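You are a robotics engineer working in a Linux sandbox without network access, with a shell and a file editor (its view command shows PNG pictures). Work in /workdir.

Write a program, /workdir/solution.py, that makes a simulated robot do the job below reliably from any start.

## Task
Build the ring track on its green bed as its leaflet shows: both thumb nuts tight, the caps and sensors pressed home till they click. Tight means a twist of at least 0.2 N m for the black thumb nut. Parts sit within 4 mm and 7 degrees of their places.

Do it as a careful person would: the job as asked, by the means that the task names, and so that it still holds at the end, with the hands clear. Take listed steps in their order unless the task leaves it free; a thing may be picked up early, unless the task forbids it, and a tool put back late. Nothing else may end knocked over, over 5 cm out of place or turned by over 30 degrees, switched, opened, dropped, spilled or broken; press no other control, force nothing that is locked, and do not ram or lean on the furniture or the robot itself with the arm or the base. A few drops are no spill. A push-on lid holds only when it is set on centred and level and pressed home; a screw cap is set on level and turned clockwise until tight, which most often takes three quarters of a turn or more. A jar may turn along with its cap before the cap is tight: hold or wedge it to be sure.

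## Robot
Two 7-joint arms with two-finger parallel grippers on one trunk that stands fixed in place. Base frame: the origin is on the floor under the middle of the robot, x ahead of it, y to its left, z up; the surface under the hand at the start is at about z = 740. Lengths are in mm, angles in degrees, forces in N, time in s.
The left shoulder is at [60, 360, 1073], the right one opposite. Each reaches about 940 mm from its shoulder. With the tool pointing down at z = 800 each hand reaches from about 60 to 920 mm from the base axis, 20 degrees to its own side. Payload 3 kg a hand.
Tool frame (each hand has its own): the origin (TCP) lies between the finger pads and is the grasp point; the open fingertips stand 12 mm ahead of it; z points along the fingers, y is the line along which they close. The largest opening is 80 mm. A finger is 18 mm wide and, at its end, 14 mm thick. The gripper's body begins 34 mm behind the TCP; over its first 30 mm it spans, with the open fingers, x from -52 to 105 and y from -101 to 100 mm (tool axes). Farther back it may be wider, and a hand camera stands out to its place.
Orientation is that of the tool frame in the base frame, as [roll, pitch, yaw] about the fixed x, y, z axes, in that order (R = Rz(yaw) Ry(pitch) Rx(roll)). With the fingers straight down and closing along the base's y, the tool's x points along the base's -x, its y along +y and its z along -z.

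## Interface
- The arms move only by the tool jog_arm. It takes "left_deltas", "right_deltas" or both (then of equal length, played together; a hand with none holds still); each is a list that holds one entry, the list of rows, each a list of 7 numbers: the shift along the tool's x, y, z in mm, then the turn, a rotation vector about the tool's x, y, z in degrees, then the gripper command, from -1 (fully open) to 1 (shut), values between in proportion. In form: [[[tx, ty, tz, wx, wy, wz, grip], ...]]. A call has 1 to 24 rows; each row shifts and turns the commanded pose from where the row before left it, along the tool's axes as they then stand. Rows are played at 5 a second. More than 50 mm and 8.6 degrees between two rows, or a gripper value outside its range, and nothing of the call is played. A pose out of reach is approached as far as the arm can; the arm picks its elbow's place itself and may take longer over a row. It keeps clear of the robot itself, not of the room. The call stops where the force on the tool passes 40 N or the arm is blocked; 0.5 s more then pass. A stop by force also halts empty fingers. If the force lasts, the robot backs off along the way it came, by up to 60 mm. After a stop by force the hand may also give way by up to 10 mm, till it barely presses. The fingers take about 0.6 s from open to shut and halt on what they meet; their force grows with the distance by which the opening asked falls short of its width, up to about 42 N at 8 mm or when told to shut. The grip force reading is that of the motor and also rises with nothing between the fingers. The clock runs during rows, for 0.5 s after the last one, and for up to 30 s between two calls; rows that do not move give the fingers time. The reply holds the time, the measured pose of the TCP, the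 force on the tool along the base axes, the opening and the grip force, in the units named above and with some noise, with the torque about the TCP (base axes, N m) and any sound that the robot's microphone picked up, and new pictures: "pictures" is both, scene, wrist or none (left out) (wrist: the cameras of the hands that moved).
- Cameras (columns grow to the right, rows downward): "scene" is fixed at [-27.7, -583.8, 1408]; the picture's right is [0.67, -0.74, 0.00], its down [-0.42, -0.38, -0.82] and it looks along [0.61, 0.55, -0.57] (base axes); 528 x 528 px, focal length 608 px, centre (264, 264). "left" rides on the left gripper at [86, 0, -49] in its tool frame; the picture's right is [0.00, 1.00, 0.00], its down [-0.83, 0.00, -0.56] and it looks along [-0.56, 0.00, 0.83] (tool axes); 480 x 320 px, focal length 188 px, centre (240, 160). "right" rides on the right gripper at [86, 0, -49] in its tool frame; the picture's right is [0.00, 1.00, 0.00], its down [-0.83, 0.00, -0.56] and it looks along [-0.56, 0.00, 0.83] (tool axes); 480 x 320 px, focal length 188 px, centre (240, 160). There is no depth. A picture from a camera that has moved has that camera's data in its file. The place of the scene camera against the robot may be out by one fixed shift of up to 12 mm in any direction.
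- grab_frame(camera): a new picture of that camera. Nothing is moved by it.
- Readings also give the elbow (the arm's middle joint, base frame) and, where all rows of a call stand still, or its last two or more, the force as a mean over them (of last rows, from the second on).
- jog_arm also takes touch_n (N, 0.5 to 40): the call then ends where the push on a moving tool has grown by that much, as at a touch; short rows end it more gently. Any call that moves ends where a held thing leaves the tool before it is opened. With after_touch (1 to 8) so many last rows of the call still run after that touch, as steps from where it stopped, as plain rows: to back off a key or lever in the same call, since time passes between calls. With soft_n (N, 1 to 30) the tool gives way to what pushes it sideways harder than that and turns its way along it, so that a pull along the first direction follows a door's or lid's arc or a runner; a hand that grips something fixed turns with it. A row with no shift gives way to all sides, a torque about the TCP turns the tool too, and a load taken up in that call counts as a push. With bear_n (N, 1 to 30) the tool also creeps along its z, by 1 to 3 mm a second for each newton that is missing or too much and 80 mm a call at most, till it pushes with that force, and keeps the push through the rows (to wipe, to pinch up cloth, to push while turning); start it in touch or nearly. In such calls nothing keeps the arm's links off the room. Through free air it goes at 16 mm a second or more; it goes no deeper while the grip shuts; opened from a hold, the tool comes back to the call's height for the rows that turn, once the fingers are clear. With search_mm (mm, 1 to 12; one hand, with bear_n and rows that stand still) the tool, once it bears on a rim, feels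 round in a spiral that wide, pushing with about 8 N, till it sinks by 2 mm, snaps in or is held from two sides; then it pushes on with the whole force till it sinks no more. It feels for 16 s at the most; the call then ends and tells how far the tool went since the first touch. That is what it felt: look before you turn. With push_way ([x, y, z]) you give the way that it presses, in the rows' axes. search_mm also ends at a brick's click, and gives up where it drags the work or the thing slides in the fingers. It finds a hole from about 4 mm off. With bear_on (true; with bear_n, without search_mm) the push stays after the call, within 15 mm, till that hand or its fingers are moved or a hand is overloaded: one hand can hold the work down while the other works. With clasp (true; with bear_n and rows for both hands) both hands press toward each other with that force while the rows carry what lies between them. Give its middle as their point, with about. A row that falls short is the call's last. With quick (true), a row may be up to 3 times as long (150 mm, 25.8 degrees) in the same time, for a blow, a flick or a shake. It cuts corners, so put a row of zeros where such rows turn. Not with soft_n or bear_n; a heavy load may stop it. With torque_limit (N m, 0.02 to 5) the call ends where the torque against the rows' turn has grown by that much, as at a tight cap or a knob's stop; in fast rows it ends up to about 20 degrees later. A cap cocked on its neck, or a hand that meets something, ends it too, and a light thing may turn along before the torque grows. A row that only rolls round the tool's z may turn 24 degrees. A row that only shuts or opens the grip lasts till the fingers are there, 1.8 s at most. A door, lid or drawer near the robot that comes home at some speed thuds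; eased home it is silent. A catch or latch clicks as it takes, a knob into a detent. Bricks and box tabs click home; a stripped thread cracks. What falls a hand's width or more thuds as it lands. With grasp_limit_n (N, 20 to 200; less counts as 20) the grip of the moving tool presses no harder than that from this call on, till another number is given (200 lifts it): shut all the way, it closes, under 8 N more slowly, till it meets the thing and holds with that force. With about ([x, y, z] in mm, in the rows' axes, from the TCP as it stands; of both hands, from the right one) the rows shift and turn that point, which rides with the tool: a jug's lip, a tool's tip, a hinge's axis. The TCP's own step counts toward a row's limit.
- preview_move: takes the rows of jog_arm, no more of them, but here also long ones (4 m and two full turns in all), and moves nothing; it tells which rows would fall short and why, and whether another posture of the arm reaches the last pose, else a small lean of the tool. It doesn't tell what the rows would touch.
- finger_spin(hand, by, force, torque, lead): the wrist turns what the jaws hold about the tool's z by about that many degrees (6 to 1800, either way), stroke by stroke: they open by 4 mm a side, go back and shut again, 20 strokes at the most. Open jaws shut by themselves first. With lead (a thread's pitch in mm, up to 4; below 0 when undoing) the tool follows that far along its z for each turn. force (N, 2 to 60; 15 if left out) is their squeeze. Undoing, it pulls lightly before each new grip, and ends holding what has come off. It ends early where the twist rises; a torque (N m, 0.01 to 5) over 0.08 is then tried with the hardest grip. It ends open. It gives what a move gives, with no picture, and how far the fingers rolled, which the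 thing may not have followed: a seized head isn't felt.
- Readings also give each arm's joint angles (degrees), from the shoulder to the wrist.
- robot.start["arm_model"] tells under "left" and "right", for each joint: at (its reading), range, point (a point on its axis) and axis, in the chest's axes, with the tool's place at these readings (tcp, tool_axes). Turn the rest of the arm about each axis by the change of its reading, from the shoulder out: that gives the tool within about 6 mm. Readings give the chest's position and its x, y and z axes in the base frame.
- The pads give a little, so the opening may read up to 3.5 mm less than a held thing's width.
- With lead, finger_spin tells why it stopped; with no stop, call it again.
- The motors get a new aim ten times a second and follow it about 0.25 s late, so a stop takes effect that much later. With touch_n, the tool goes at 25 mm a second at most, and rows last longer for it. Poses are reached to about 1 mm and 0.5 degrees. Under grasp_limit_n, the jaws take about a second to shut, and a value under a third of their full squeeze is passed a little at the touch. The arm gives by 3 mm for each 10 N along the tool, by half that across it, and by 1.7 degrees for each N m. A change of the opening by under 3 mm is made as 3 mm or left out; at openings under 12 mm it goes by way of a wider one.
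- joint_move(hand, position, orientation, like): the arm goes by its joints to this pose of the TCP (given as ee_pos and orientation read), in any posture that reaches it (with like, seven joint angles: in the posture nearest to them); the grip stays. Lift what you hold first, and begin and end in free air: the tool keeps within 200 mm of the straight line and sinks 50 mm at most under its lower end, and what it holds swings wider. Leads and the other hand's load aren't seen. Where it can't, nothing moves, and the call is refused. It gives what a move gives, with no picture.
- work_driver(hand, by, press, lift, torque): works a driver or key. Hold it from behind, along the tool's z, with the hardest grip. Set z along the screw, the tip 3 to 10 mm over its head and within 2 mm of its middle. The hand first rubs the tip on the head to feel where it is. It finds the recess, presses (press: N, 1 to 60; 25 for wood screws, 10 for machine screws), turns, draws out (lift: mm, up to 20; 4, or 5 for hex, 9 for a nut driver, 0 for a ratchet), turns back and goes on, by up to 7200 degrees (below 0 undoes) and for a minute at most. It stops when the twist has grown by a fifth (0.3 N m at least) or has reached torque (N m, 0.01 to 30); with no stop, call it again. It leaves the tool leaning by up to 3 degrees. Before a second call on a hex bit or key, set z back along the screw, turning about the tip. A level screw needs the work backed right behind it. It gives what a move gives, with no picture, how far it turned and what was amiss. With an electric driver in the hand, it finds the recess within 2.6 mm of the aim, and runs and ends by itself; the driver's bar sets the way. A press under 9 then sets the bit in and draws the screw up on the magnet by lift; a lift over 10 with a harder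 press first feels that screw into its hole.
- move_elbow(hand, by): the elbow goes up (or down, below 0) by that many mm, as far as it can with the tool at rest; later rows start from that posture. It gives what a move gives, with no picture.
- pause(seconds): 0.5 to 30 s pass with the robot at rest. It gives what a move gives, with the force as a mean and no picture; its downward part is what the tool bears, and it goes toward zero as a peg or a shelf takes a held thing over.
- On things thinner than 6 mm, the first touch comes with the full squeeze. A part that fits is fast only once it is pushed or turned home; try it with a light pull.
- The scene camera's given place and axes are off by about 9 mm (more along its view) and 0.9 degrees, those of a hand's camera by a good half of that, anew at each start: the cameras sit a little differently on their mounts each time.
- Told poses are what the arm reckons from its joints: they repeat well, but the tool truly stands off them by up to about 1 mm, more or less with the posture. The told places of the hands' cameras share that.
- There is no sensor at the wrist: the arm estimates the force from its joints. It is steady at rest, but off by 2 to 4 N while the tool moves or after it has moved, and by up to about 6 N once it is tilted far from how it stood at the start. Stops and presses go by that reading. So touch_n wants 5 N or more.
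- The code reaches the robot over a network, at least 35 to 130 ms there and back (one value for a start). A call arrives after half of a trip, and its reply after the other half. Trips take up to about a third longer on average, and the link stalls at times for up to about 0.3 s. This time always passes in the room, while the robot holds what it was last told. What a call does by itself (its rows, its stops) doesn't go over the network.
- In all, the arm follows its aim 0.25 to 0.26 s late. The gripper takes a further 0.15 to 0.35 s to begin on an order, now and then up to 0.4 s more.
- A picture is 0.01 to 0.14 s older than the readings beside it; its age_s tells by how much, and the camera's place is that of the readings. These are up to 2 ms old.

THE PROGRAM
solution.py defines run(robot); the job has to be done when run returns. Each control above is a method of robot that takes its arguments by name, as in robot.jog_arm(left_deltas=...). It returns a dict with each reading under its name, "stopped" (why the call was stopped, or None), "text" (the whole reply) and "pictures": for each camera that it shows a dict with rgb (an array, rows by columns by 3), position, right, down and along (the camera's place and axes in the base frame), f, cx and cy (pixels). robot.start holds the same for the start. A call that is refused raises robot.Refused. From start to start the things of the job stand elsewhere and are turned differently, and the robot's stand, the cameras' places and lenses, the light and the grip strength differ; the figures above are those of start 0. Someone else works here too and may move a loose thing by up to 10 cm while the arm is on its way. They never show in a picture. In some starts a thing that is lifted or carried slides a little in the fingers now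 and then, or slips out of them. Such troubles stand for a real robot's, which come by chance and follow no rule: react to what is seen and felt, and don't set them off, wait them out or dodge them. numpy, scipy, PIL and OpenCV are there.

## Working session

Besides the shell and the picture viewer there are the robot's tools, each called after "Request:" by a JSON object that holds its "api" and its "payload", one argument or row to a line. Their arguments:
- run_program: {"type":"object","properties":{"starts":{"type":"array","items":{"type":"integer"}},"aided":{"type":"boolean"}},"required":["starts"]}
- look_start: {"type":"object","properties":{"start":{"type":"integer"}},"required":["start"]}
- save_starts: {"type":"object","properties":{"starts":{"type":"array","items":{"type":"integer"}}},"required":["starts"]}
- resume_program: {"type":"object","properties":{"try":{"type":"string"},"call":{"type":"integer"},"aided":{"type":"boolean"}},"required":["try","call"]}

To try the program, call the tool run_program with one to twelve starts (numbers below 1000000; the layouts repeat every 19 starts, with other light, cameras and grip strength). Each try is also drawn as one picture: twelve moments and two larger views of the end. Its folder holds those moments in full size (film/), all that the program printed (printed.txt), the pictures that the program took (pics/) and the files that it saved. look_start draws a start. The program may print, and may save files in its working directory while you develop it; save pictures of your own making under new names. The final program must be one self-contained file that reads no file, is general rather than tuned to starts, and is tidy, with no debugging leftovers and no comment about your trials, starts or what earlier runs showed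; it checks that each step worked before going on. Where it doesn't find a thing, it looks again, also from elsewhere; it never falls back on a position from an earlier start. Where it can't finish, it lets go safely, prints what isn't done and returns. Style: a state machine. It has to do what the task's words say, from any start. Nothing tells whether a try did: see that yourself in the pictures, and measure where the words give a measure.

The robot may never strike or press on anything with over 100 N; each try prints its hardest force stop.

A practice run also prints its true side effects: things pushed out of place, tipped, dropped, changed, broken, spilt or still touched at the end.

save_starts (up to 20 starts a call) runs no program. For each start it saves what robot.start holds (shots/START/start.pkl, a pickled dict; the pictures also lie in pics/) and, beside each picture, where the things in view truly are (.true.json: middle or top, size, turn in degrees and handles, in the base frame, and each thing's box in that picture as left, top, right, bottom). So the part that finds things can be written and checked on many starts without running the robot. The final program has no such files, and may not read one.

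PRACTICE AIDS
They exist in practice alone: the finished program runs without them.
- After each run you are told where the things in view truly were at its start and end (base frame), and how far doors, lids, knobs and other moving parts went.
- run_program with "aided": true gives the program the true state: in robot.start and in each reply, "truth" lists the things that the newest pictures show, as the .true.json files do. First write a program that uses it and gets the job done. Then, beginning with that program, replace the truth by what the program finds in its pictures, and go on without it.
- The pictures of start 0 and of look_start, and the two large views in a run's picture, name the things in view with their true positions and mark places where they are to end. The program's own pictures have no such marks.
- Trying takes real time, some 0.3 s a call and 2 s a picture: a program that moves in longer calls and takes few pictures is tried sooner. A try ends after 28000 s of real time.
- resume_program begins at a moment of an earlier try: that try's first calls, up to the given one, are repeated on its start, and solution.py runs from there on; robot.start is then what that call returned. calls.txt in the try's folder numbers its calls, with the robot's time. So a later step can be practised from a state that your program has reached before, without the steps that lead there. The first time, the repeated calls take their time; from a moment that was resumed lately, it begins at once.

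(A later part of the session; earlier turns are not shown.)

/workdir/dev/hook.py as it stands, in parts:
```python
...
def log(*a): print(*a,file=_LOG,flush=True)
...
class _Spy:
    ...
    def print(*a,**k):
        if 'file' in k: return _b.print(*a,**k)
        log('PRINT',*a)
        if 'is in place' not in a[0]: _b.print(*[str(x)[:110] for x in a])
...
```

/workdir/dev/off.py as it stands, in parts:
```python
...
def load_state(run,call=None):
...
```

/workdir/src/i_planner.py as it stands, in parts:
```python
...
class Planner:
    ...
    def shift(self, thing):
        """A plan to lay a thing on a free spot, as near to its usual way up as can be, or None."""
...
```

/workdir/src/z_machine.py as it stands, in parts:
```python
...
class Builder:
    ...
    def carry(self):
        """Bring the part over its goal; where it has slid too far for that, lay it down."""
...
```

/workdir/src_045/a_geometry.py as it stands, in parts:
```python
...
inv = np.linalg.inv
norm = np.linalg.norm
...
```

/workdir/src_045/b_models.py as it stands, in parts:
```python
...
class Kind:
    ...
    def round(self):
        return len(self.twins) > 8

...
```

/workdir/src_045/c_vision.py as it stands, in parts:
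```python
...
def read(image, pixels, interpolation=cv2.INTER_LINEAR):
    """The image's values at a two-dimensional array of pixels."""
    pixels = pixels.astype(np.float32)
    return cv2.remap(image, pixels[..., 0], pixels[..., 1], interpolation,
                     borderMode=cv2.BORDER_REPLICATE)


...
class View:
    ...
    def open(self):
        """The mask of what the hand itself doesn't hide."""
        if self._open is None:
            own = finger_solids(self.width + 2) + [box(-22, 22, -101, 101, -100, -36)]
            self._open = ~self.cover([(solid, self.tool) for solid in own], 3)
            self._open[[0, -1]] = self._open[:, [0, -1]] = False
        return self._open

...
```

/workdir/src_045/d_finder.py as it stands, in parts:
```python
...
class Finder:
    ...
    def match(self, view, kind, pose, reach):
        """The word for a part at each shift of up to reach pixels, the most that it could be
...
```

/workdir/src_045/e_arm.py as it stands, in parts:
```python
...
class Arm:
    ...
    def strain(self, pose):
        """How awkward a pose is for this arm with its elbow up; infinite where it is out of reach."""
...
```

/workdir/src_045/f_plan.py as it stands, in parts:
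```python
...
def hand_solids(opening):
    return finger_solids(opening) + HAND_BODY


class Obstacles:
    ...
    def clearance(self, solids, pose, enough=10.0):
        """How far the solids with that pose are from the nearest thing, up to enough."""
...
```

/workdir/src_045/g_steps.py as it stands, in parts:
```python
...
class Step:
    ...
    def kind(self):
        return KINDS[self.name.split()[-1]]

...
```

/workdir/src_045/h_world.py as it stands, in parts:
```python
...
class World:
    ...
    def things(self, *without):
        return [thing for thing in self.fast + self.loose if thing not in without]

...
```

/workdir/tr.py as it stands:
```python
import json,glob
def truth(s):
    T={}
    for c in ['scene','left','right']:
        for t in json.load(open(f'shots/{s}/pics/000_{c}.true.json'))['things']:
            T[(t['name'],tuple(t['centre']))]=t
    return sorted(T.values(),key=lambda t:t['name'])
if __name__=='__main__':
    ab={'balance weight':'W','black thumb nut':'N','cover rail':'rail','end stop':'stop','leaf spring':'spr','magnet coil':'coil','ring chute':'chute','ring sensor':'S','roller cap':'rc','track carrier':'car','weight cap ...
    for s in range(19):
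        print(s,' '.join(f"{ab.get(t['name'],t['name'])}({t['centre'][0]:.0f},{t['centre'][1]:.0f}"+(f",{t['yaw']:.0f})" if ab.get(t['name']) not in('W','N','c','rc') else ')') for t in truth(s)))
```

```bash
cd /workdir && awk '/#239 /,/#252 /' runs/047_start182/log.txt | cut -c1-330 | grep -v '   view'; echo ...; awk '/#333 /,/#346 /' runs/047_start182/log.txt | cut -c1-330 | grep -v '   view'; sed -n '243,246p;338,341p' runs/047_start182/calls.txt | cut -c1-700
```

```text
   #239 jog r t392 [543.4  46.  813.3] F [ 2.3  0.9 -1.7] w 0.0
STATE check right cap call 239
   #240 jog r t393 [543.5  46.1 813.5] F [ 2.4  0.9 -1.6] w 0.0
   #241 jog r t394 [543.6  41.2 838.7] F [ -0.8 -11.3   2.2] w 56.9
   #242 jog r t395 [543.8  41.1 838.8] F [ -0.6 -11.3   2.4] w 57.3
refine cap 0.72 [-0.3 -0.  -0.4  0.   0.1  0. ]
PRINT The right cap is in place.
STATE choose carrier call 242
plan carrier [-135. -115.   27.] final right cost 1.6 leans 0 0 [ 0.  0. 27.]  0s
STATE approach carrier call 244
   #245 jog r t396 [544.1  51.  843.5] F [ 4.4 -4.5  7. ] w 50.3 stops so far: 1, the hardest at 58 N stopped in row 2 (right hand): the force on the tool passed its limit at 58 N (the readings are from after the stop)
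PRINT approach: the right arm was stopped: stopped in row 2 (right hand): the force on the tool passed its limit at 58 N (the readings are from after the stop); the commanded pose is now the measured one
STATE recover carrier call 245
   #246 jog r t398 [542.6  49.2 861. ] F [ 0.2 -0.2 -1.6] w 55.8 stops so far: 1, the hardest at 58 N
STATE choose carrier call 246
plan carrier [-135. -115.   27.] final right cost 1.6 leans 0 0 [ 0.  0. 27.]  0s
STATE approach carrier call 248
   #249 jog r t400 [426.9 272.7 839.3] F [ 1.1 -0.7  0.4] w 55.8 stops so far: 1, the hardest at 58 N
   #250 jog r t401 [427.7 273.2 840. ] F [ 0.4 -1.   0.4] w 55.8 stops so far: 1, the hardest at 58 N
   #251 jog r t402 [427.7 273.3 840. ] F [ 0.7 -0.9  0.2] w 55.8 stops so far: 1, the hardest at 58 N
follow carrier 0.82 [ 0.1 -0.  -0.2  0.   0.  -0.5]
   #252 jog r t403 [427.6 273.2 795.9] F [ 1.8 -0.4 -0.9] w 55.8 stops so far: 1, the hardest at 58 N
...
   #333 fin l t692 [553.3 166.5 881.2] F [ 0.9 -0.1  0.4] w 38.2 by=1800 force=40 torque=0.33 lead=1.25 stops so far: 1, the hardest at 58 N fingers rolled: 111.0 strokes: 3 stopped: the twist at the wrist rose to the torque asked for
   #334 jog l t694 [553.5 166.6 921.4] F [0.5 0.8 1.4] w 38.2 stops so far: 1, the hardest at 58 N
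STATE check left nut call 334
   #335 jog l t694 [553.6 166.5 921.3] F [0.5 0.7 1.4] w 38.2 stops so far: 1, the hardest at 58 N
   #336 jog l t696 [553.7 166.5 946.8] F [ 0.8 -0.3 -0.3] w 60.1 stops so far: 1, the hardest at 58 N
   #337 jog l t696 [553.6 166.5 946.6] F [ 0.7 -0.2 -0.2] w 60.1 stops so far: 1, the hardest at 58 N
refine nut 0.75 [-0.3  1.3 -0.3 -0.2  0.1 -0. ]
PRINT The left nut is in place.
STATE choose right nut call 337
plan nut [132. -51.   9.] ASIDE to [  20. -150.] left cost 9.5 leans 20 20 [ 0.  0. 16.]  1s
STATE approach right nut call 339
   #340 jog l t701 [493.1   2.  836.9] F [-0.7 -7.1 11.1] w 39.8 stops so far: 1, the hardest at 58 N
   #341 jog l t702 [492.8   4.1 834.9] F [ -3.2 -14.6  13.2] w 39.4 stops so far: 1, the hardest at 58 N
   #342 jog l t703 [492.4   2.1 838. ] F [-1.9 -3.2  8.3] w 39.4 stops so far: 2, the hardest at 58 N stopped in row 1 (left hand): the force on the tool passed its limit at 40 N (the readings are from after the stop)
follow nut 0.75 [ 0.4 -0.3 -0.   0.  -0.  -0.4]
   #343 jog l t704 [494.8   1.4 831.7] F [ 1.7  1.  -0.9] w 40.2 heard: thud stops so far: 3, the hardest at 93 N stopped in row 3 (left hand): the force on the tool passed its limit at 93 N (the readings are from after the stop)
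PRINT approach: the left arm was stopped: stopped in row 3 (left hand): the force on the tool passed its limit at 93 N (the readings are from after the stop); the commanded pose is now the measured one
STATE recover right nut call 343
   #344 jog l t706 [494.1   1.9 851.9] F [1.4 2.1 0.2] w 40.2 stops so far: 3, the hardest at 93 N
STATE choose right nut call 344
plan nut [132. -51.   9.] ASIDE to [  20. -150.] left cost 8.5 leans 20 20 [ 0.  0. 16.]  1s
STATE approach right nut call 346
   #347 jog l t708 [493.7   8.  832.1] F [1.3 1.9 0.2] w 40.2 stops so far: 3, the hardest at 93 N
   #348 jog l t709 [493.7   8.1 832.2] F [1.2 2.  0.2] w 40.2 stops so far: 3, the hardest at 93 N
   #349 jog l t710 [493.7   8.  832.2] F [1.2 2.  0.2] w 40.2 stops so far: 3, the hardest at 93 N
follow nut 0.75 [-0.2  0.3 -0.  -0.  -0.  -0.7]
   #350 jog l t711 [493.4   7.4 786.8] F [2.5 1.4 0.5] w 40.2 stops so far: 3, the hardest at 93 N
   #351 jog l t712 [493.5   7.5 787. ] F [2.5 1.3 0.5] w 40.2 stops so far: 3, the hardest at 93 N
follow nut 0.77 [-0.  -0.1 -0.1  0.   0.  -1.7]
STATE grasp right nut call 351
   #352 jog l t715 [493.2   8.2 756.7] F [0.9 2.3 0.4] w 40.2 touch_n=10 stops so far: 3, the hardest at 93 N
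   #353 jog l t716 [493.2   8.3 756.7] F [0.9 2.2 0.6] w 24.6 stops so far: 3, the hardest at 93 N
STATE lift right nut call 353
   #354 jog l t718 [493.7   8.1 791.7] F [1.1 0.4 0.4] w 24.6 stops so far: 3, the hardest at 93 N
STATE carry right nut call 354
   #355 jog l t718 [493.6   8.1 791.6] F [1.  0.5 0.3] w 24.6 stops so far: 3, the hardest at 93 N
inhand 0.69 [-0.3 -0.2  0.1  0.   0.6  0. ] true [-3.  0.  7.] tilt 0 err [ 0. -1. -0.]
   #356 jog l t724 [393.8 120.1 786.5] F [ 0.8 -0.8  0.8] w 24.6 stops so far: 3, the hardest at 93 N
STATE set_down right nut call 356
   #357 jog l t724 [393.8 120.  786.6] F [ 0.9 -0.8  0.8] w 24.6 stops so far: 3, the hardest at 93 N
inhand 0.77 [-0.2  0.1  0.3 -0.  -0.5 -0. ] true [-3.  0.  7.] tilt 1 err [-0. -0.  0.]
   #358 jog l t729 [394.1 119.6 756.8] F [0.8 0.6 3.9] w 24.6 touch_n=6 stops so far: 3, the hardest at 93 N stopped in row 19 (left hand): TOUCH
   #359 jog l t731 [394.1 119.5 756.8] F [ 1.4 -0.1  0.3] w 33.5 stops so far: 3, the hardest at 93 N
   #360 jog l t732 [393.6 119.9 796.6] F [ 1.   0.  -1.5] w 33.5 stops so far: 3, the hardest at 93 N
STATE search right nut call 360
   #361 jog l t734 [373.3 180.2 921.1] F [1.5 0.  0.5] w 80.0 stops so far: 3, the hardest at 93 N
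   #362 jog l t735 [373.3 180.2 920.9] F [1.4 0.1 1. ] w 80.0 stops so far: 3, the hardest at 93 N
   #363 jog l t736 [373.2  59.9 920.5] F [ 0.5 -0.3  0.4] w 80.0 stops so far: 3, the hardest at 93 N
   #364 jog l t737 [373.4  60.1 920.7] F [ 0.4 -0.5  0.4] w 80.0 stops so far: 3, the hardest at 93 N
   #365 jog l t738 [463.8 120.8 920.9] F [-0.2 -0.4  0.2] w 80.0 stops so far: 3, the hardest at 93 N
   #366 jog l t739 [463.4 120.5 920.9] F [-0.4 -0.3  0.2] w 80.0 stops so far: 3, the hardest at 93 N
follow nut 0.15 [-0.1  2.7  0.3 -0.1  1.   0. ]
found nut[  20. -149.    9.] tilt0 missing [] clutter 2s
STATE choose right nut call 366
plan nut [  20. -149.    9.] final left cost 5.2 leans 0 0 [ 0. -0. 14.]  0s
STATE approach right nut call 368
   #369 jog l t743 [394.2 119.7 829.4] F [ 0.  -0.5  0.9] w 40.2 stops so far: 3, the hardest at 93 N
   #370 jog l t744 [394.4 119.7 829.6] F [-0.1 -0.6  0.9] w 40.2 stops so far: 3, the hardest at 93 N
   #371 jog l t745 [394.4 119.7 829.6] F [ 0.  -0.6  0.9] w 40.2 stops so far: 3, the hardest at 93 N
follow nut 0.66 [-0.6 -1.4 -0.  -0.   0.   0.2]
   #372 jog l t746 [393.1 120.  784.9] F [0.7 0.3 1.2] w 40.2 stops so far: 3, the hardest at 93 N
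   #373 jog l t747 [393. 120. 785.] F [0.6 0.3 1.1] w 40.2 stops so far: 3, the hardest at 93 N
follow nut 0.74 [ 0.   0.2 -0.1 -0.   0.  -0. ]
STATE grasp right nut call 373
   #374 jog l t750 [393.3 120.1 755.2] F [1.1 0.5 0.4] w 40.2 touch_n=10 stops so far: 3, the hardest at 93 N
   #375 jog l t752 [393.4 120.1 755.2] F [1.2 0.4 0.6] w 25.4 stops so far: 3, the hardest at 93 N
STATE lift right nut call 375
   #376 jog l t753 [393.5 120.4 789.9] F [ 1.5 -0.8 -0.9] w 25.4 stops so far: 3, the hardest at 93 N
STATE carry right nut call 376
   #377 jog l t754 [393.4 120.4 789.8] F [ 1.4 -0.7 -0.9] w 25.4 stops so far: 3, the hardest at 93 N
inhand 0.74 [-0.2  0.   0.5 -0.   0.1  0. ] true [-1. -0.  6.] tilt 0 err [ 1.  0. -0.]
   #378 jog l t757 [554.   96.5 905.4] F [ 0.7  0.1 -0.2] w 25.4 stops so far: 3, the hardest at 93 N
STATE insert right nut call 378
   #379 jog l t757 [554.   96.5 905.5] F [ 0.7  0.  -0.1] w 25.4 stops so far: 3, the hardest at 93 N
inhand 0.47 [-0.1 -0.   0.1  0.   0.5 -0. ] true [-1. -0.  6.] tilt 0 err [1. 0. 0.]
   #380 jog l t759 [554.   96.6 893.4] F [-0.7  0.5  0. ] w 25.4 stops so far: 3, the hardest at 93 N
   #381 jog l t760 [554.1  96.6 893.4] F [-0.6  0.5  0. ] w 25.4 stops so far: 3, the hardest at 93 N
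inhand 0.44 [ 0.  -0.1  0.  -0.  -0.1  0. ] true [-1. -0.  6.] tilt 0 err [ 1.  0. -1.]
base rail 0.88 [ 0.8  0.4 -0.  -0.  -0.   0. ]
seat [554.3  95.6 877.1] shift [ 0.4 -0.8 -0. ]
   #382 jog l t763 [554.4  95.6 885. ] F [0.1 0.2 1.7] w 25.4 touch_n=6 stops so far: 3, the hardest at 93 N stopped in row 9 (left hand): TOUCH
   #383 jog l t764 [554.4  95.6 885. ] F [0.1 0.1 1.7] w 25.4 stops so far: 3, the hardest at 93 N
inhand 0.47 [ 0.  -0.   0.1 -0.   0.8  0. ] true [-1. -0.  6.] tilt 0 err [ 1.  0. -0.]
STATE tighten right nut call 383
   #384 fin l t830 [554.2  95.3 882.9] F [ 1.4 -0.7 -0.1] w 39.0 by=1800 force=40 torque=0.33 lead=1.25 stops so far: 3, the hardest at 93 N fingers rolled: 1140.0 strokes: 7
   #385 fin l t892 [552.9  97.2 882. ] F [ 1.1 -0.6 -0.6] w 39.8 by=1800 force=40 torque=0.33 lead=1.25 stops so far: 3, the hardest at 93 N fingers rolled: 900.0 strokes: 6
   #386 fin l t917 [553.3  96.5 882.8] F [ 1.1 -1.3 -0.6] w 39.4 by=1800 force=40 torque=0.33 lead=1.25 stops so far: 3, the hardest at 93 N fingers rolled: 94.0 strokes: 3 stopped: the twist at the wrist rose to the torque asked for
   #387 jog l t918 [553.3  96.3 922.8] F [-0.4  0.2 -0.2] w 39.4 stops so far: 3, the hardest at 93 N
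STATE check right nut call 387
   #388 jog l t919 [553.3  96.4 922.7] F [-0.5  0.2 -0.2] w 39.4 stops so far: 3, the hardest at 93 N
   #389 jog l t920 [553.   96.7 948.3] F [ 1.2 -0.2 -0.5] w 60.5 stops so far: 3, the hardest at 93 N
   #390 jog l t921 [553.1  96.7 948.2] F [ 1.2 -0.1 -0.4] w 60.5 stops so far: 3, the hardest at 93 N
refine nut 0.77 [-0.5 -1.1 -0.2  0.4 -0.2 -0. ]
PRINT The right nut is in place.
STATE choose stop call 390
   #391 jog l t925 [ 300.6  231.3 1060.6] F [-0.2 -0.8  0.3] w 60.5 stops so far: 3, the hardest at 93 N
   #392 joi l t927 [ 300.9  231.1 1060.8] F [-0.7 -1.6  1.1] w 60.5 position=[300.6, 231.3, 1060.6] orientation=[-180.0, -0.2, 180.0] like=[0, -50, 0, 160, 0, 70, 0] stops so far: 3, the hardest at 93 N
plan stop [ 133. -168.    7.] final left cost 3.8 leans 0 0 [ 0.  -0.  13.5]  0s
STATE approach stop call 394
   #395 jog l t931 [375.8   7.3 828.4] F [-0.9  0.4  1.1] w 56.2 stops so far: 3, the hardest at 93 N
   #396 jog l t932 [375.8   7.5 828.5] F [-0.9  0.3  1. ] w 56.2 stops so far: 3, the hardest at 93 N
   #397 jog l t933 [375.8   7.5 828.4] F [-0.9  0.3  1. ] w 56.2 stops so far: 3, the hardest at 93 N
follow stop 0.87 [-0.3  0.  -0.  -0.   0.   0. ]
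   #398 jog l t934 [375.9   7.4 783.5] F [1.5 0.  1.7] w 56.2 stops so far: 3, the hardest at 93 N
   #399 jog l t935 [375.9   7.6 783.6] F [1.6 0.  1.7] w 56.2 stops so far: 3, the hardest at 93 N
follow stop 0.83 [ 0.5  0.1 -0.1  0.   0.   0. ]
STATE grasp stop call 399
   #400 jog l t938 [376.2   7.6 754.1] F [-0.1  0.2  1.9] w 56.2 touch_n=10 stops so far: 3, the hardest at 93 N
   #401 jog l t939 [376.2   7.5 754.1] F [0.  0.1 1.8] w 41.7 stops so far: 3, the hardest at 93 N
STATE lift stop call 401
   #402 jog l t940 [375.7   7.8 788.5] F [ 0.   0.5 -0.3] w 41.7 stops so far: 3, the hardest at 93 N
STATE carry stop call 402
   #403 jog l t941 [375.7   7.8 788.6] F [ 0.   0.5 -0.3] w 41.7 stops so far: 3, the hardest at 93 N
inhand 0.58 [-0.1  0.1  0.1  0.1 -0.2 -0.1] true [-1. -0.  8.] tilt 0 err [ 1.  0. -1.]
   #404 jog l t945 [543.9  32.4 899.2] F [0.9 0.3 0.4] w 41.7 stops so far: 3, the hardest at 93 N
STATE insert stop call 404
   #405 jog l t945 [543.9  32.4 899.1] F [ 1.  -0.1  0.6] w 41.7 stops so far: 3, the hardest at 93 N
inhand 0.77 [-0.  -0.   0.1 -0.1  0.4  0.1] true [-0.  0.  7.] tilt 1 err [ 0. -0. -0.]
   #406 jog l t947 [544.   32.6 886.3] F [0.  0.4 1.4] w 41.7 stops so far: 3, the hardest at 93 N
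   #407 jog l t948 [544.1  32.4 886.4] F [0.1 0.4 1.4] w 41.7 stops so far: 3, the hardest at 93 N
inhand 0.77 [-0.  -0.   0.  -0.  -0.2  0. ] true [-0. -0.  7.] tilt 0 err [ 0.  0. -1.]
base chute 0.30 [ 0.6 -0.4  0.  -0.  -0.  -0.1]
seat [544.2  32.6 867.4] shift [0. 0. 0.]
   #408 jog l t952 [544.2  32.3 866.9] F [-0.1  0.5  5. ] w 41.7 touch_n=6 stops so far: 3, the hardest at 93 N
   #409 jog l t952 [544.3  32.3 866.9] F [0.1 0.5 4.9] w 41.7 stops so far: 3, the hardest at 93 N
inhand 0.84 [-0.  -0.   0.  -0.  -0.2  0. ] true [-1.  1.  7.] tilt 0 err [ 1. -1. -0.]
   #410 jog l t955 [544.3  32.4 867.1] F [0.9 0.3 1.4] w 50.7 stops so far: 3, the hardest at 93 N
   #411 jog l t956 [544.5  32.9 904.4] F [0.6 0.3 0.3] w 50.7 stops so far: 3, the hardest at 93 N
STATE check stop call 411
   #412 jog l t957 [544.4  32.8 904.2] F [0.6 0.4 0.3] w 50.7 stops so far: 3, the hardest at 93 N
   #413 jog l t958 [544.8  32.1 929.5] F [-0.2  0.9  0.3] w 59.7 stops so far: 3, the hardest at 93 N
   #414 jog l t959 [544.8  32.1 929.4] F [-0.1  0.8  0.4] w 59.7 stops so far: 3, the hardest at 93 N
refine stop 0.58 [0.1 0.  0.3 0.2 0.2 0.2]
PRINT The stop is in place.
STATE choose left sensor call 414
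plan sensor [378.   3.   8.] final left cost 17.1 leans 30 60 [ 8.6  0.  24. ]  1s
STATE approach left sensor call 416
   #417 jog l t963 [ 551.6 -232.8  832.9] F [ 0.7 -2.7  1.3] w 29.6 stops so far: 3, the hardest at 93 N
   #418 jog l t964 [ 551.8 -232.7  833.1] F [ 0.5 -2.4  0.8] w 29.6 stops so far: 3, the hardest at 93 N
   #419 jog l t965 [ 551.8 -232.7  833. ] F [ 0.4 -2.4  0.8] w 29.6 stops so far: 3, the hardest at 93 N
follow sensor 0.53 [-0.  -0.6  3.   1.1  0.  -0. ]
   #420 jog l t966 [ 554.3 -229.6  787. ] F [ 1.8 -1.9  1.8] w 29.6 stops so far: 3, the hardest at 93 N
   #421 jog l t967 [ 554.5 -229.5  787.2] F [ 1.7 -1.9  1.8] w 29.6 stops so far: 3, the hardest at 93 N
follow sensor 0.39 [ 0.1 -0.   0.1  0.2  0.   0. ]
STATE grasp left sensor call 421
   #422 jog l t970 [ 554.6 -230.8  757.4] F [ 0.8 -2.7  1.8] w 29.6 touch_n=10 stops so far: 3, the hardest at 93 N
   #423 jog l t971 [ 554.6 -230.8  757.4] F [ 0.8 -2.8  1.9] w 14.4 stops so far: 3, the hardest at 93 N
STATE lift left sensor call 423
   #424 jog l t973 [ 554.6 -230.8  792.4] F [ 1.8 -2.2  0. ] w 14.4 stops so far: 3, the hardest at 93 N
STATE carry left sensor call 424
   #425 jog l t973 [ 554.6 -230.8  792.2] F [ 1.8 -2.2  0.1] w 14.4 stops so far: 3, the hardest at 93 N
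inhand 0.41 [ 0.2  0.   0.4 -0.  -0.2  0. ] true [-4.  1. 13.] tilt 90 err [ 2. -1. -1.]
   #426 jog l t980 [545.2  99.1 930.7] F [ 0.3 -3.3  2.5] w 14.4 stops so far: 3, the hardest at 93 N
   #427 jog l t984 [540.5 226.1 906.6] F [ 1.5 -3.6  2.6] w 14.4 stops so far: 3, the hardest at 93 N
STATE insert left sensor call 427
   #428 jog l t985 [540.5 225.9 907.1] F [ 1.1 -3.7  2.8] w 14.4 stops so far: 3, the hardest at 93 N
inhand 0.78 [-3.9 -0.1  3.2  0.   0.1 -0. ] true [-4.  0. 14.] tilt 1 err [-2. -0.  1.]
   #429 jog l t986 [541.2 226.6 898.5] F [ 0.8 -3.6  3.1] w 14.4 stops so far: 3, the hardest at 93 N
   #430 jog l t987 [541.3 226.6 898.7] F [ 0.7 -3.7  3.1] w 14.4 stops so far: 3, the hardest at 93 N
inhand 0.78 [ 0.8 -0.  -0.3  0.   0.3 -0. ] true [-3.  0. 14.] tilt 1 err [-2. -0.  1.]
base rail 0.87 [ 0.1  0.2 -0.  -0.  -0.  -0.1]
seat [540.7 226.6 882.9] shift [ 0.3 -0.1 -0. ]
   #431 jog l t990 [540.9 226.1 881.9] F [ 0.7 -2.9  4.7] w 14.4 touch_n=6 stops so far: 3, the hardest at 93 N stopped in row 12 (left hand): TOUCH
   #432 jog l t991 [540.9 226.1 881.9] F [ 0.7 -2.9  4.6] w 14.4 stops so far: 3, the hardest at 93 N
inhand 0.83 [ 1.7  0.  -1.3 -0.   0.5 -0. ] true [-3. -0. 14.] tilt 1 err [ 0.  0. -1.]
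   #433 jog l t993 [540.9 226.  881.9] F [ 0.6 -2.9  4.1] w 23.8 stops so far: 3, the hardest at 93 N
   #434 jog l t995 [541.  225.9 921.3] F [ 0.6 -3.1  2. ] w 23.8 stops so far: 3, the hardest at 93 N
STATE press left sensor call 434
   #435 jog l t998 [535.5 217.5 929.9] F [ 1.  -0.9 -0.9] w 23.8 stops so far: 3, the hardest at 93 N
   #436 jog l t1000 [535.5 217.5 929.9] F [ 1.  -0.9 -0.9] w 0.0 stops so far: 3, the hardest at 93 N
   #437 jog l t1004 [535.7 218.1 900.6] F [ 0.3 -0.3  1.4] w 0.0 touch_n=6 stops so far: 3, the hardest at 93 N stopped in row 18 (left hand): TOUCH
   #438 jog l t1006 [536.8 215.3 900. ] F [-2.2  4.4 15.1] w 0.0 bear_n=15 stops so far: 3, the hardest at 93 N
   TILT [('r rail', [544.0, 139.0, 858.0], 0), ('sensor', [537.0, 216.0, 872.0], 6)]
   #440 jog l t1009 [537.3 214.9 900.1] F [-3.2  7.5 21.9] w 0.0 bear_n=23 stops so far: 3, the hardest at 93 N
   TILT [('r rail', [545.0, 139.0, 858.0], 0), ('sensor', [537.0, 216.0, 872.0], 7)]
   #442 jog l t1011 [538.3 214.4 900.1] F [-5.4 10.1 28.7] w 0.0 bear_n=30 stops so far: 3, the hardest at 93 N
   TILT [('r rail', [545.0, 139.0, 858.0], 0), ('sensor', [538.0, 216.0, 872.0], 7)]
   #444 jog l t1013 [538.4 214.1 900.1] F [-5.1 11.5 30.6] w 0.0 stops so far: 3, the hardest at 93 N
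   #445 jog l t1014 [533.2 214.4 907. ] F [ 1.3 -0.8  0.1] w 0.0 stops so far: 3, the hardest at 93 N
STATE check left sensor call 445
   #446 jog l t1015 [533.3 214.5 907. ] F [ 1.3 -0.8  0.1] w 0.0 stops so far: 3, the hardest at 93 N
   #447 jog l t1016 [533.1 214.4 931.9] F [ 0.6 -0.1  0. ] w 59.7 stops so far: 3, the hardest at 93 N
   #448 jog l t1017 [533.1 214.4 931.7] F [ 0.5 -0.1  0. ] w 59.7 stops so far: 3, the hardest at 93 N
refine sensor 0.70 [-0.8 -0.2  2.9  0.1 -0.1 -0. ]
STATE search left sensor call 448
   #449 jog l t1018 [515.1 278.8 920.5] F [ 0.5 -0.1  1.2] w 79.6 stops so far: 3, the hardest at 93 N
   #450 jog l t1019 [515.1 278.4 920.5] F [1.6 0.  1.1] w 79.6 stops so far: 3, the hardest at 93 N
   #451 jog l t1021 [515.9 157.8 921.2] F [ 0.5  0.8 -0.8] w 79.6 stops so far: 3, the hardest at 93 N
   #452 jog l t1021 [515.9 157.5 921.1] F [ 0.4  0.9 -0.5] w 79.6 stops so far: 3, the hardest at 93 N
   #453 jog l t1023 [605.6 219.2 920.8] F [ 0.9 -0.4  1.1] w 79.6 stops so far: 3, the hardest at 93 N
   #454 jog l t1024 [605.4 218.9 921.2] F [ 0.6 -0.4  0.7] w 79.6 stops so far: 3, the hardest at 93 N
follow sensor 0.74 [ 0.9  1.3  0.1  0.   0.2 -0.1]
found sensor[-77.  -7. 130.] tilt0 missing [] clutter 0s
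STATE choose left sensor call 454
plan sensor [-77.  -7. 130.] final left cost 4.4 leans 0 0 [-0. -0. 24.]  1s
STATE approach left sensor call 456
   #457 jog l t1027 [537.3 216.7 953.5] F [ 1.1 -0.8 -0.4] w 29.6 stops so far: 3, the hardest at 93 N
   #458 jog l t1028 [537.3 216.7 953.5] F [ 1.  -0.8 -0.5] w 29.6 stops so far: 3, the hardest at 93 N
   #459 jog l t1029 [537.3 216.7 953.5] F [ 1.1 -0.8 -0.4] w 29.6 stops so far: 3, the hardest at 93 N
follow sensor 0.71 [ 0.1  0.7  1.2  3.3 -1.1  0.5]
   #460 jog l t1030 [535.6 217.4 910.1] F [0.7 1.1 0.7] w 29.6 stops so far: 3, the hardest at 93 N
   #461 jog l t1031 [535.5 217.4 910.2] F [0.6 1.1 0.7] w 29.6 stops so far: 3, the hardest at 93 N
follow sensor 0.69 [-0.8 -1.6 -0.4 -7.2  2.7 -0. ]
STATE grasp left sensor call 461
   #462 jog l t1034 [537.3 217.1 879.2] F [1.1 0.  0.4] w 29.6 touch_n=10 stops so far: 3, the hardest at 93 N
   #463 jog l t1035 [537.4 217.1 879.2] F [1.2 0.1 0.4] w 15.2 stops so far: 3, the hardest at 93 N
STATE lift left sensor call 463
   #464 jog l t1037 [537.4 216.9 897.1] F [ 0.7 -0.3  0.1] w 15.2 stops so far: 3, the hardest at 93 N
STATE carry left sensor call 464
   #465 jog l t1037 [537.4 216.9 897.1] F [ 0.6 -0.4  0.1] w 15.2 stops so far: 3, the hardest at 93 N
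inhand 0.41 [-0.2 -0.  -0.4  0.  -0.1  0. ] true [-0. -0.  7.] tilt 0 err [-0.  0. -0.]
   #466 jog l t1039 [535.4 218.4 906.7] F [0.6 0.8 0.5] w 15.2 stops so far: 3, the hardest at 93 N
STATE insert left sensor call 466
   #467 jog l t1040 [535.3 218.3 906.6] F [0.7 0.8 0.5] w 15.2 stops so far: 3, the hardest at 93 N
inhand 0.36 [-0.2  0.   0.4 -0.  -0.2  0. ] true [-1. -0.  7.] tilt 4 err [0. 0. 1.]
   #468 jog l t1041 [534.9 218.2 894.2] F [0.3 0.2 1.5] w 15.2 stops so far: 3, the hardest at 93 N
   #469 jog l t1042 [535.  218.2 894.2] F [0.4 0.3 1.5] w 15.2 stops so far: 3, the hardest at 93 N
inhand 0.35 [ 0.1 -0.  -0.  -0.   0.3 -0. ] true [-0. -0.  7.] tilt 4 err [-0.  0.  0.]
base rail 0.71 [ 0.9  1.   0.  -0.  -0.   0. ]
seat [536.4 217.1 878.7] shift [ 1.  -0.9  0. ]
   #470 jog l t1045 [536.7 217.2 884.5] F [-0.1  0.2  0.9] w 15.2 touch_n=6 stops so far: 3, the hardest at 93 N stopped in row 10 (left hand): TOUCH
   #471 jog l t1047 [536.2 217.1 878.9] F [-2.4  3.8  7.9] w 15.2 bear_n=8 stops so far: 3, the hardest at 93 N
   TILT [('r rail', [545.0, 139.0, 858.0], 0), ('sensor', [537.0, 217.0, 872.0], 4)]
   #473 jog l t1049 [537.1 216.5 878.7] F [-1.6  5.5 12.8] w 15.2 bear_n=15 stops so far: 3, the hardest at 93 N
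   TILT [('r rail', [545.0, 139.0, 858.0], 0), ('sensor', [537.0, 217.0, 872.0], 2)]
   #475 jog l t1052 [537.9 216.3 878.3] F [-4.3  9.  22.3] w 15.2 bear_n=23 stops so far: 3, the hardest at 93 N
   TILT [('r rail', [545.0, 138.0, 858.0], 0), ('sensor', [538.0, 216.0, 872.0], 1)]
   #477 jog l t1054 [538.2 216.5 876.2] F [-5.1 14.  26.3] w 15.2 bear_n=30 heard: snap stops so far: 3, the hardest at 93 N
   TILT [('r rail', [546.0, 138.0, 858.0], 0), ('sensor', [538.0, 217.0, 871.0], 1)]
   #479 jog l t1056 [538.1 216.7 876.3] F [-0.2 -0.2  0.7] w 24.2 stops so far: 3, the hardest at 93 N
   #480 jog l t1058 [536.6 211.6 906.2] F [ 0.  -0.3 -0.8] w 24.2 stops so far: 3, the hardest at 93 N
STATE check left sensor call 480
   #481 jog l t1058 [536.6 211.6 906. ] F [ 0.  -0.2 -0.8] w 24.2 stops so far: 3, the hardest at 93 N
   #482 jog l t1060 [536.6 211.5 931.4] F [ 2.5  0.4 -0.2] w 60.1 stops so far: 3, the hardest at 93 N
   #483 jog l t1061 [536.5 211.5 931.4] F [ 2.4  0.4 -0.1] w 60.1 stops so far: 3, the hardest at 93 N
refine sensor 0.72 [-0.1 -0.7  1.2  0.  -0.1  0. ]
PRINT The left sensor is in place.
STATE choose right sensor call 483
plan sensor [153. 138.   8.] ASIDE to [281.8  24.3] left cost 12.7 leans 10 5 [-4.9  4.9 16.5]  6s
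STATE approach right sensor call 485
   #486 jog l t1070 [682.8 -11.5 830.1] F [ 1.3 -0.7  0.6] w 47.2 stops so far: 3, the hardest at 93 N
   #487 jog l t1071 [682.8 -11.5 829.9] F [ 0.9 -0.8  0.8] w 47.2 stops so far: 3, the hardest at 93 N
   #488 jog l t1072 [682.8 -11.5 830. ] F [ 1.  -0.8  0.8] w 47.2 stops so far: 3, the hardest at 93 N
follow sensor 0.74 [ 0.  -2.   0.8 -3.4 -0.  -0. ]
   #489 jog l t1073 [681.6 -13.  785.6] F [1.1 1.  1.2] w 47.2 stops so far: 3, the hardest at 93 N
   #490 jog l t1074 [681.8 -12.9 785.8] F [1.4 0.9 1.6] w 47.2 stops so far: 3, the hardest at 93 N
follow sensor 0.72 [ 0.1 -0.2  0.  -0.9  0.  -0. ]
STATE grasp right sensor call 490
   #491 jog l t1076 [681.1 -13.  756. ] F [0.5 2.2 0.5] w 47.2 touch_n=10 stops so far: 3, the hardest at 93 N
   #492 jog l t1078 [681.1 -13.  756.1] F [0.7 1.7 0.8] w 32.4 stops so far: 3, the hardest at 93 N
STATE lift right sensor call 492
   #493 jog l t1079 [681.4 -12.8 790.9] F [0.4 1.1 1.1] w 32.4 stops so far: 3, the hardest at 93 N
STATE carry right sensor call 493
   #494 jog l t1080 [681.3 -13.  790.7] F [0.3 1.2 1. ] w 32.4 stops so far: 3, the hardest at 93 N
inhand 0.50 [ 0.1  0.1  0.7 -0.1 -0.1  0. ] true [-0. -0.  9.] tilt 90 err [ 1.  1. -1.]
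   #495 jog l t1084 [ 555.7 -151.2  785.8] F [1.8 0.7 1. ] w 32.4 stops so far: 3, the hardest at 93 N
STATE set_down right sensor call 495
   #496 jog l t1085 [ 555.7 -151.2  785.9] F [1.8 0.8 1.1] w 32.4 stops so far: 3, the hardest at 93 N
inhand 0.77 [-0.1 -0.1  0.8 -0.1 -7.   0.1] true [-0. -1.  8.] tilt 90 err [0. 1. 1.]
   #497 jog l t1090 [ 556.  -151.7  756. ] F [ 1.   0.5 -0.4] w 32.4 touch_n=6 stops so far: 3, the hardest at 93 N stopped in row 19 (left hand): TOUCH
   #498 jog l t1091 [ 556.  -151.7  756. ] F [ 1.   0.5 -0.3] w 41.3 stops so far: 3, the hardest at 93 N
   #499 jog l t1093 [ 556.2 -151.1  795.6] F [1.  1.  1.2] w 41.3 stops so far: 3, the hardest at 93 N
STATE search right sensor call 499
   #500 jog l t1095 [534.8 -89.4 920.4] F [ 1.   0.8 -0.4] w 80.0 stops so far: 3, the hardest at 93 N
   #501 jog l t1096 [534.8 -89.4 920.3] F [ 1.   0.8 -0.4] w 80.0 stops so far: 3, the hardest at 93 N
   #502 jog l t1100 [ 299.4  431.1 1029.9] F [ 1.5 -0.8  0.5] w 80.0 stops so far: 3, the hardest at 93 N
   #503 jog r t1102 [ 534.3 -210.4  919.3] F [ 1.4  0.7 -0.8] w 80.0 stops so far: 3, the hardest at 93 N
   #504 jog r t1103 [ 534.2 -210.3  919.1] F [ 1.2  1.1 -0.7] w 80.0 stops so far: 3, the hardest at 93 N
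   #505 jog r t1104 [ 624.7 -150.   920.3] F [ 2.1 -0.2  1.3] w 80.0 stops so far: 3, the hardest at 93 N
   #506 jog r t1105 [ 624.4 -150.2  920.1] F [ 1.9 -0.2  1.4] w 80.0 stops so far: 3, the hardest at 93 N
follow sensor 0.17 [-0.7  1.   0.1 -0.   0.3 -0. ]
found sensor[287.   7.   8.] tilt90 missing [] clutter 2s
STATE choose right sensor call 506
   #507 jog r t1110 [ 298.9 -429.4 1030.2] F [2.2 0.8 1.2] w 80.0 stops so far: 3, the hardest at 93 N
plan sensor [287.   7.   8.] final left cost 15.8 leans 30 60 [ 8.6 -0.  24. ]  0s
STATE approach right sensor call 509
   #510 jog l t1115 [ 544.2 -149.2  832. ] F [0.9 2.2 0.3] w 30.0 stops so far: 3, the hardest at 93 N
   #511 jog l t1116 [ 545.7 -149.8  832.5] F [-0.8  2.6  0. ] w 30.0 stops so far: 3, the hardest at 93 N
   #512 jog l t1116 [ 545.7 -149.8  832.5] F [-0.7  2.6  0. ] w 30.0 stops so far: 3, the hardest at 93 N
follow sensor 0.56 [ 0.  -0.1  1.7 -0.3 -0.   0. ]
   #513 jog l t1118 [ 544.2 -150.7  787.1] F [-0.6  2.3  0.7] w 30.0 stops so far: 3, the hardest at 93 N
   #514 jog l t1118 [ 544.2 -150.8  787. ] F [-0.5  2.2  0.7] w 30.0 stops so far: 3, the hardest at 93 N
follow sensor 0.53 [ 0.1  1.1 -1.4  2.  -0.  -0. ]
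STATE grasp right sensor call 514
   #515 jog l t1121 [ 545.5 -150.   757.7] F [0.6 1.1 0.4] w 30.0 touch_n=10 stops so far: 3, the hardest at 93 N
   #516 jog l t1123 [ 545.5 -150.   757.8] F [0.4 0.9 0.2] w 14.8 stops so far: 3, the hardest at 93 N
STATE lift right sensor call 516
   #517 jog l t1124 [ 545.6 -150.6  791.5] F [ 0.   1.3 -0.4] w 14.8 stops so far: 3, the hardest at 93 N
STATE carry right sensor call 517
   #518 jog l t1125 [ 545.6 -150.6  791.5] F [ 0.1  1.3 -0.3] w 14.8 stops so far: 3, the hardest at 93 N
inhand 0.51 [ 0.7 -0.2  1.1  0.  -0.2 -0. ] true [-2. -0. 12.] tilt 90 err [ 1. -0.  0.]
   #519 jog l t1131 [536.7  41.8 907.2] F [ 1.9  3.9 -0.6] w 14.8 stops so far: 3, the hardest at 93 N
   #520 jog l t1132 [536.2  50.9 906.7] F [ 1.4  3.1 -0.1] w 14.8 stops so far: 3, the hardest at 93 N
STATE insert right sensor call 520
   #521 jog l t1133 [536.1  50.9 906.7] F [ 1.4  3.1 -0.1] w 14.8 stops so far: 3, the hardest at 93 N
inhand 0.87 [-0.2  0.1  0.3 -0.   0.2 -0. ] true [-2. -0. 13.] tilt 2 err [ 0. -0.  0.]
   #522 jog l t1134 [536.   50.8 894.5] F [2.  3.6 0.1] w 14.8 stops so far: 3, the hardest at 93 N
   #523 jog l t1135 [536.   50.8 894.4] F [2.  3.5 0.1] w 14.8 stops so far: 3, the hardest at 93 N
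inhand 0.86 [ 0.6  0.  -0.6  0.  -0.3  0. ] true [-1.  0. 13.] tilt 1 err [ 0. -0. -0.]
base rail 0.77 [ 0.   0.8 -0.  -0.  -0.  -0. ]
seat [537.1  51.  878.2] shift [ 0.7 -0.  -0. ]
   #524 jog l t1139 [537.2  50.3 879.4] F [1.5 3.3 0. ] w 14.8 touch_n=6 stops so far: 3, the hardest at 93 N stopped in row 12 (left hand): TOUCH
   #525 jog l t1140 [537.2  50.3 879.4] F [ 1.5  3.4 -0.2] w 14.8 stops so far: 3, the hardest at 93 N
inhand 0.82 [ 0.2  0.  -0.  -0.   0.2 -0. ] true [-2. -0. 12.] tilt 1 err [ 1. -0. -0.]
   #526 jog l t1142 [537.1  50.2 879.5] F [ 1.4  3.5 -1.9] w 23.8 stops so far: 3, the hardest at 93 N
   #527 jog l t1143 [537.1  50.  919.1] F [ 1.6  4.6 -1.1] w 23.8 stops so far: 3, the hardest at 93 N
STATE press right sensor call 527
   #528 jog l t1147 [536.5  61.5 929.5] F [ 0.4  0.  -0.8] w 23.8 stops so far: 3, the hardest at 93 N
   #529 jog l t1148 [536.4  61.4 929.5] F [ 0.4  0.  -0.9] w 0.0 stops so far: 3, the hardest at 93 N
   #530 jog l t1152 [536.5  61.6 900.4] F [ 1.3 -0.4  1.5] w 0.0 touch_n=6 stops so far: 3, the hardest at 93 N stopped in row 17 (left hand): TOUCH
   #531 jog l t1155 [536.5  61.4 899. ] F [-2.1 -3.3 14.8] w 0.0 bear_n=15 heard: snap stops so far: 3, the hardest at 93 N
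   TILT [('r rail', [545.0, 139.0, 858.0], 0), ('sensor', [537.0, 217.0, 871.0], 0), ('sensor', [538.0, 60.0, 871.0], 0)]
   #533 jog l t1156 [535.7  64.1 912.9] F [ 1.2 -0.1 -0.4] w 0.0 stops so far: 3, the hardest at 93 N
STATE check right sensor call 533
   #534 jog l t1157 [535.7  64.  912.9] F [ 1.1 -0.1 -0.4] w 0.0 stops so far: 3, the hardest at 93 N
   #535 jog l t1158 [535.2  63.5 937.6] F [-0.1  0.3 -0.6] w 59.7 stops so far: 3, the hardest at 93 N
   #536 jog l t1159 [535.4  63.7 937.7] F [-0.1  0.2 -0.8] w 59.7 stops so far: 3, the hardest at 93 N
refine sensor 0.72 [ 0.3 -0.1  1.   0.  -0.1  0. ]
PRINT The right sensor is in place.
STATE choose None call 536
STATE finish None call 536
   #537 jog l t1160 [404.1 139.9 921.9] F [ 0.5 -0.3 -1.2] w 79.6 stops so far: 3, the hardest at 93 N
   #538 jog l t1161 [404.2 139.5 921.6] F [1.4 0.  0.3] w 79.6 stops so far: 3, the hardest at 93 N
PRINT The ring track is built.
243 395.4 s preview_move
244 395.6 s preview_move
245 396.5 s jog_arm
246 397.7 s jog_arm
338 697.5 s preview_move
339 697.7 s preview_move
340 701.0 s jog_arm
341 702.0 s jog_arm
```

```bash
cd /workdir && grep -E "^(337|340|341|342|343|344|347|350) " runs/047_start182/joints.txt; awk '/#337 /,/#343 /' runs/047_start182/log.txt | grep view; ls runs/047_start182/film; cat > /tmp/f.py <<'E'
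exec(open('/workdir/dev/off.py').read())
run='047_start182'; w,arms,steps,pl=load_state(run,339)
J={int(r[0]):r for r in np.loadtxt(f'runs/{run}/joints.txt')}
for c in (340,341,343,347):
    r=J[c]; T=shift(*r[2:5]); T[:3,:3]=Rotation.from_euler('xyz',r[5:8],True).as_matrix()
    print(c,'z',T[:3,2],'x',T[:3,0],[(o.kind.name,i,round(float(x),1)) for o in w.things() for i,s in enumerate(hand_solids(40)) for x in [Obstacles([o],-1e9).clearance([s],T,25)] if x<25], 'strain',arms[0].strain(T),'wrist',carry(inv(w.bed)@T,(0,0,-207)))
E
python /tmp/f.py
```

```text
337 1 553.6 166.5 946.6 -179.8 -0.2 54.8 -6.5 7.7 28.1 129.9 -5.7 43.6 -99.7
340 1 493.1 2.0 836.9 179.3 -19.6 89.6 22.9 30.9 21.5 112.8 -31.5 56.1 -25.7
341 1 492.8 4.1 834.9 179.4 -19.6 90.0 22.7 30.9 21.4 113.1 -31.4 55.8 -25.5
342 1 492.4 2.1 838.0 178.6 -19.5 89.7 23.0 30.3 21.4 113.5 -31.9 55.4 -25.3
343 1 494.8 1.4 831.7 177.6 -20.4 90.8 24.1 31.5 20.5 112.6 -33.2 55.6 -23.3
344 1 494.1 1.9 851.9 177.8 -20.2 90.7 23.4 29.1 21.4 113.0 -31.6 57.3 -24.8
347 1 493.7 8.0 832.1 -179.7 -19.8 89.8 22.4 31.2 21.3 113.0 -30.8 56.1 -26.3
350 1 493.4 7.4 786.8 -179.6 -19.9 88.7 23.9 36.7 19.4 111.8 -34.0 52.5 -24.6
   view 114
   view 115
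00_0s.png
01_37s.png
02_74s.png
03_114s.png
04_178s.png
05_251s.png
06_312s.png
07_432s.png
08_667s.png
09_892s.png
10_1045s.png
11_1161s.png
340 z [ 0.01  0.34 -0.94] x [0.01 0.94 0.34] [('chute', 0, 8.0), ('chute', 1, 9.7), ('chute', 4, 19.6)] strain 8.70535194447643e-10 wrist [207.45 -54.57 290.96]
341 z [ 0.01  0.34 -0.94] x [0.   0.94 0.34] [('chute', 0, 6.9), ('chute', 1, 8.2), ('chute', 4, 16.8)] strain 1.6354893585303322e-10 wrist [205.38 -54.02 288.97]
343 z [ 0.04  0.35 -0.94] x [-0.01  0.94  0.35] [('chute', 0, 9.5), ('chute', 1, 11.1), ('chute', 4, 18.6)] strain 4.729005752806802e-10 wrist [210.83 -57.53 284.62]
347 z [-0.    0.34 -0.94] x [0.   0.94 0.34] [('chute', 0, 5.4), ('chute', 1, 4.5), ('chute', 4, 12.4)] strain 3.2921091370725723e-09 wrist [202.18 -50.1  285.93]
```

```bash
cd /workdir && cat > /tmp/s.py <<'E'
import glob,re,numpy as np
R=[]
for f in sorted(glob.glob('runs/03[58]*/log.txt')+glob.glob('runs/046*/log.txt')):
    st=''
    for l in open(f):
        if l.startswith('STATE'): st=l.split()[1]
        m=re.match(r' +#(\d+) jog .*F \[(.*?)\] w \S+(.*)',l)
        if m and '_n=' not in m[3] and st not in('insert','grasp','set_down'): R.append((round(float(np.linalg.norm(np.array(m[2].split(),float))),1),st,f[5:17],m[1]))
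R.sort(reverse=True); print(len(R),R[:14],np.percentile([r[0] for r in R],[50,99,99.9]))
E
python /tmp/s.py; grep -n "\.move(\|\.feel(" src/z_machine.py | cut -c1-140
```

```text
9002 [(33.5, 'recover', '038_start169', '439'), (30.3, 'recover', '038_start169', '451'), (13.6, 'carry', '035_start159', '260'), (9.2, 'carry', '046_start180', '280'), (6.8, 'carry', '035_start159', '516'), (6.1, 'carry', '038_start161', '459'), (6.1, 'calibrate', '046_start190', '9'), (6.1, 'calibrate', '046_start190', '8'), (6.0, 'check', '038_start161', '467'), (5.8, 'check', '046_start182', '462'), (5.8, 'check', '046_start182', '461'), (5.7, 'lift', '046_start185', '331'), (5.6, 'check', '038_start161', '468'), (5.6, 'carry', '046_start185', '332')] [1.7 4.4 5.8]
111:            arm.move(goal)
119:        arm.move(*corners)
155:        arm.move(shift(*40 * arm.bed[:3, :3] @ self.plan.way) @ arm.aim, step=15)
173:            arm.move(shift(300 + shift_x, 200 * arm.outward, 1080) @ DOWN)
189:                    arm.move(shift(*back * inward) @ tool)
191:            arm.move(views[0].tool)
281:            arm.move(shift(z=height) @ plan.pick, step=25)
307:        arm.feel([shift(z=15) @ plan.pick, shift(z=-8) @ plan.pick], 2, touch_n=6)
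309:        arm.move(shift(z=40) @ arm.aim, step=15)
317:        arm.feel([shift(z=20) @ plan.pick, shift(z=-5 * flat) @ plan.pick], 2 if flat else 4,
325:        arm.move(shift(z=50) @ arm.aim, step=15)
333:        arm.move(shift(*by) @ arm.aim, step=15)
356:        if not taking.arm.feel([taking.pick], 5, touch_n=10):
362:        empty.feel([empty.aim @ shift(z=-70)], 15)
388:        arm.feel([plan.place(20), plan.place(-8)], 2, touch_n=6)
411:        arm.move(plan.place(step.travel + 7), step=20)
420:        arm.feel([shift(*(step.travel + 3) * out) @ seat, shift(*(rest - 3) * out) @ seat], 2, touch_n=6)
430:                arm.move(shift(*(self.hover_height() - height()) * out) @ arm.aim, step=10)
444:            arm.feel([shift(*2 * way) @ arm.aim], 0.4)
452:            arm.move(shift(z=30) @ plan.pick, step=15)
454:            if arm.feel([shift(z=12) @ plan.pick, shift(z=-4) @ plan.pick], 2, touch_n=6):
456:            arm.move(shift(z=20) @ plan.pick, step=15)
482:        arm.move(shift(z=25) @ arm.aim)
519:        arm.move(shift(z=20) @ arm.aim, step=10)
532:                arm.feel([shift(z=-200) @ arm.aim], 4, touch_n=6)
```

```bash
cd /workdir && grep -E "^ +#(259|260|261) " runs/035_start159/log.txt | cut -c1-200; grep -B8 -E "^ +#260 " runs/035_start159/log.txt | grep STATE;  grep -E "^ +#(279|280|281) " runs/046_start180/log.txt | cut -c1-200; grep -B6 -E "^ +#280 " runs/046_start180/log.txt | grep STATE; grep -E "^ +#(437|438|439|440|441) " runs/038_start169/log.txt | cut -c1-230
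```

```text
   #259 jog l t419 [770.1 245.  788.9] F [-1.5 -2.3 -3.2] w 43.8
   #260 jog l t424 [640.5  24.2 904.4] F [-13.5   2.    0.2] w 44.1
   #261 jog l t425 [640.6  24.2 904.6] F [-13.1   1.9   0.3] w 44.1
STATE lift chute call 257
STATE carry chute call 258
   #279 jog l t472 [499.3  70.7 824.3] F [ 1.3  0.3 -2.6] w 6.6
   #280 jog l t475 [464.9  17.6 803. ] F [0.8 2.  8.9] w 6.6
   #281 jog l t476 [464.9  17.6 803. ] F [1.1 2.1 8.3] w 6.6
STATE carry carrier call 278
   #437 jog r t1020 [636.2 -93.6 875.4] F [-1.7 -2.4 33.3] w 14.8 bear_n=30
   #439 jog r t1021 [636.5 -93.2 875.1] F [-1.4 -3.1 33.3] w 14.8
   #440 jog r t1022 [634.1 -92.6 882.5] F [ 1.2 -1.   2.2] w 14.8
   #441 jog r t1023 [634.1 -92.5 882.8] F [ 1.2 -1.1  2. ] w 14.8
```

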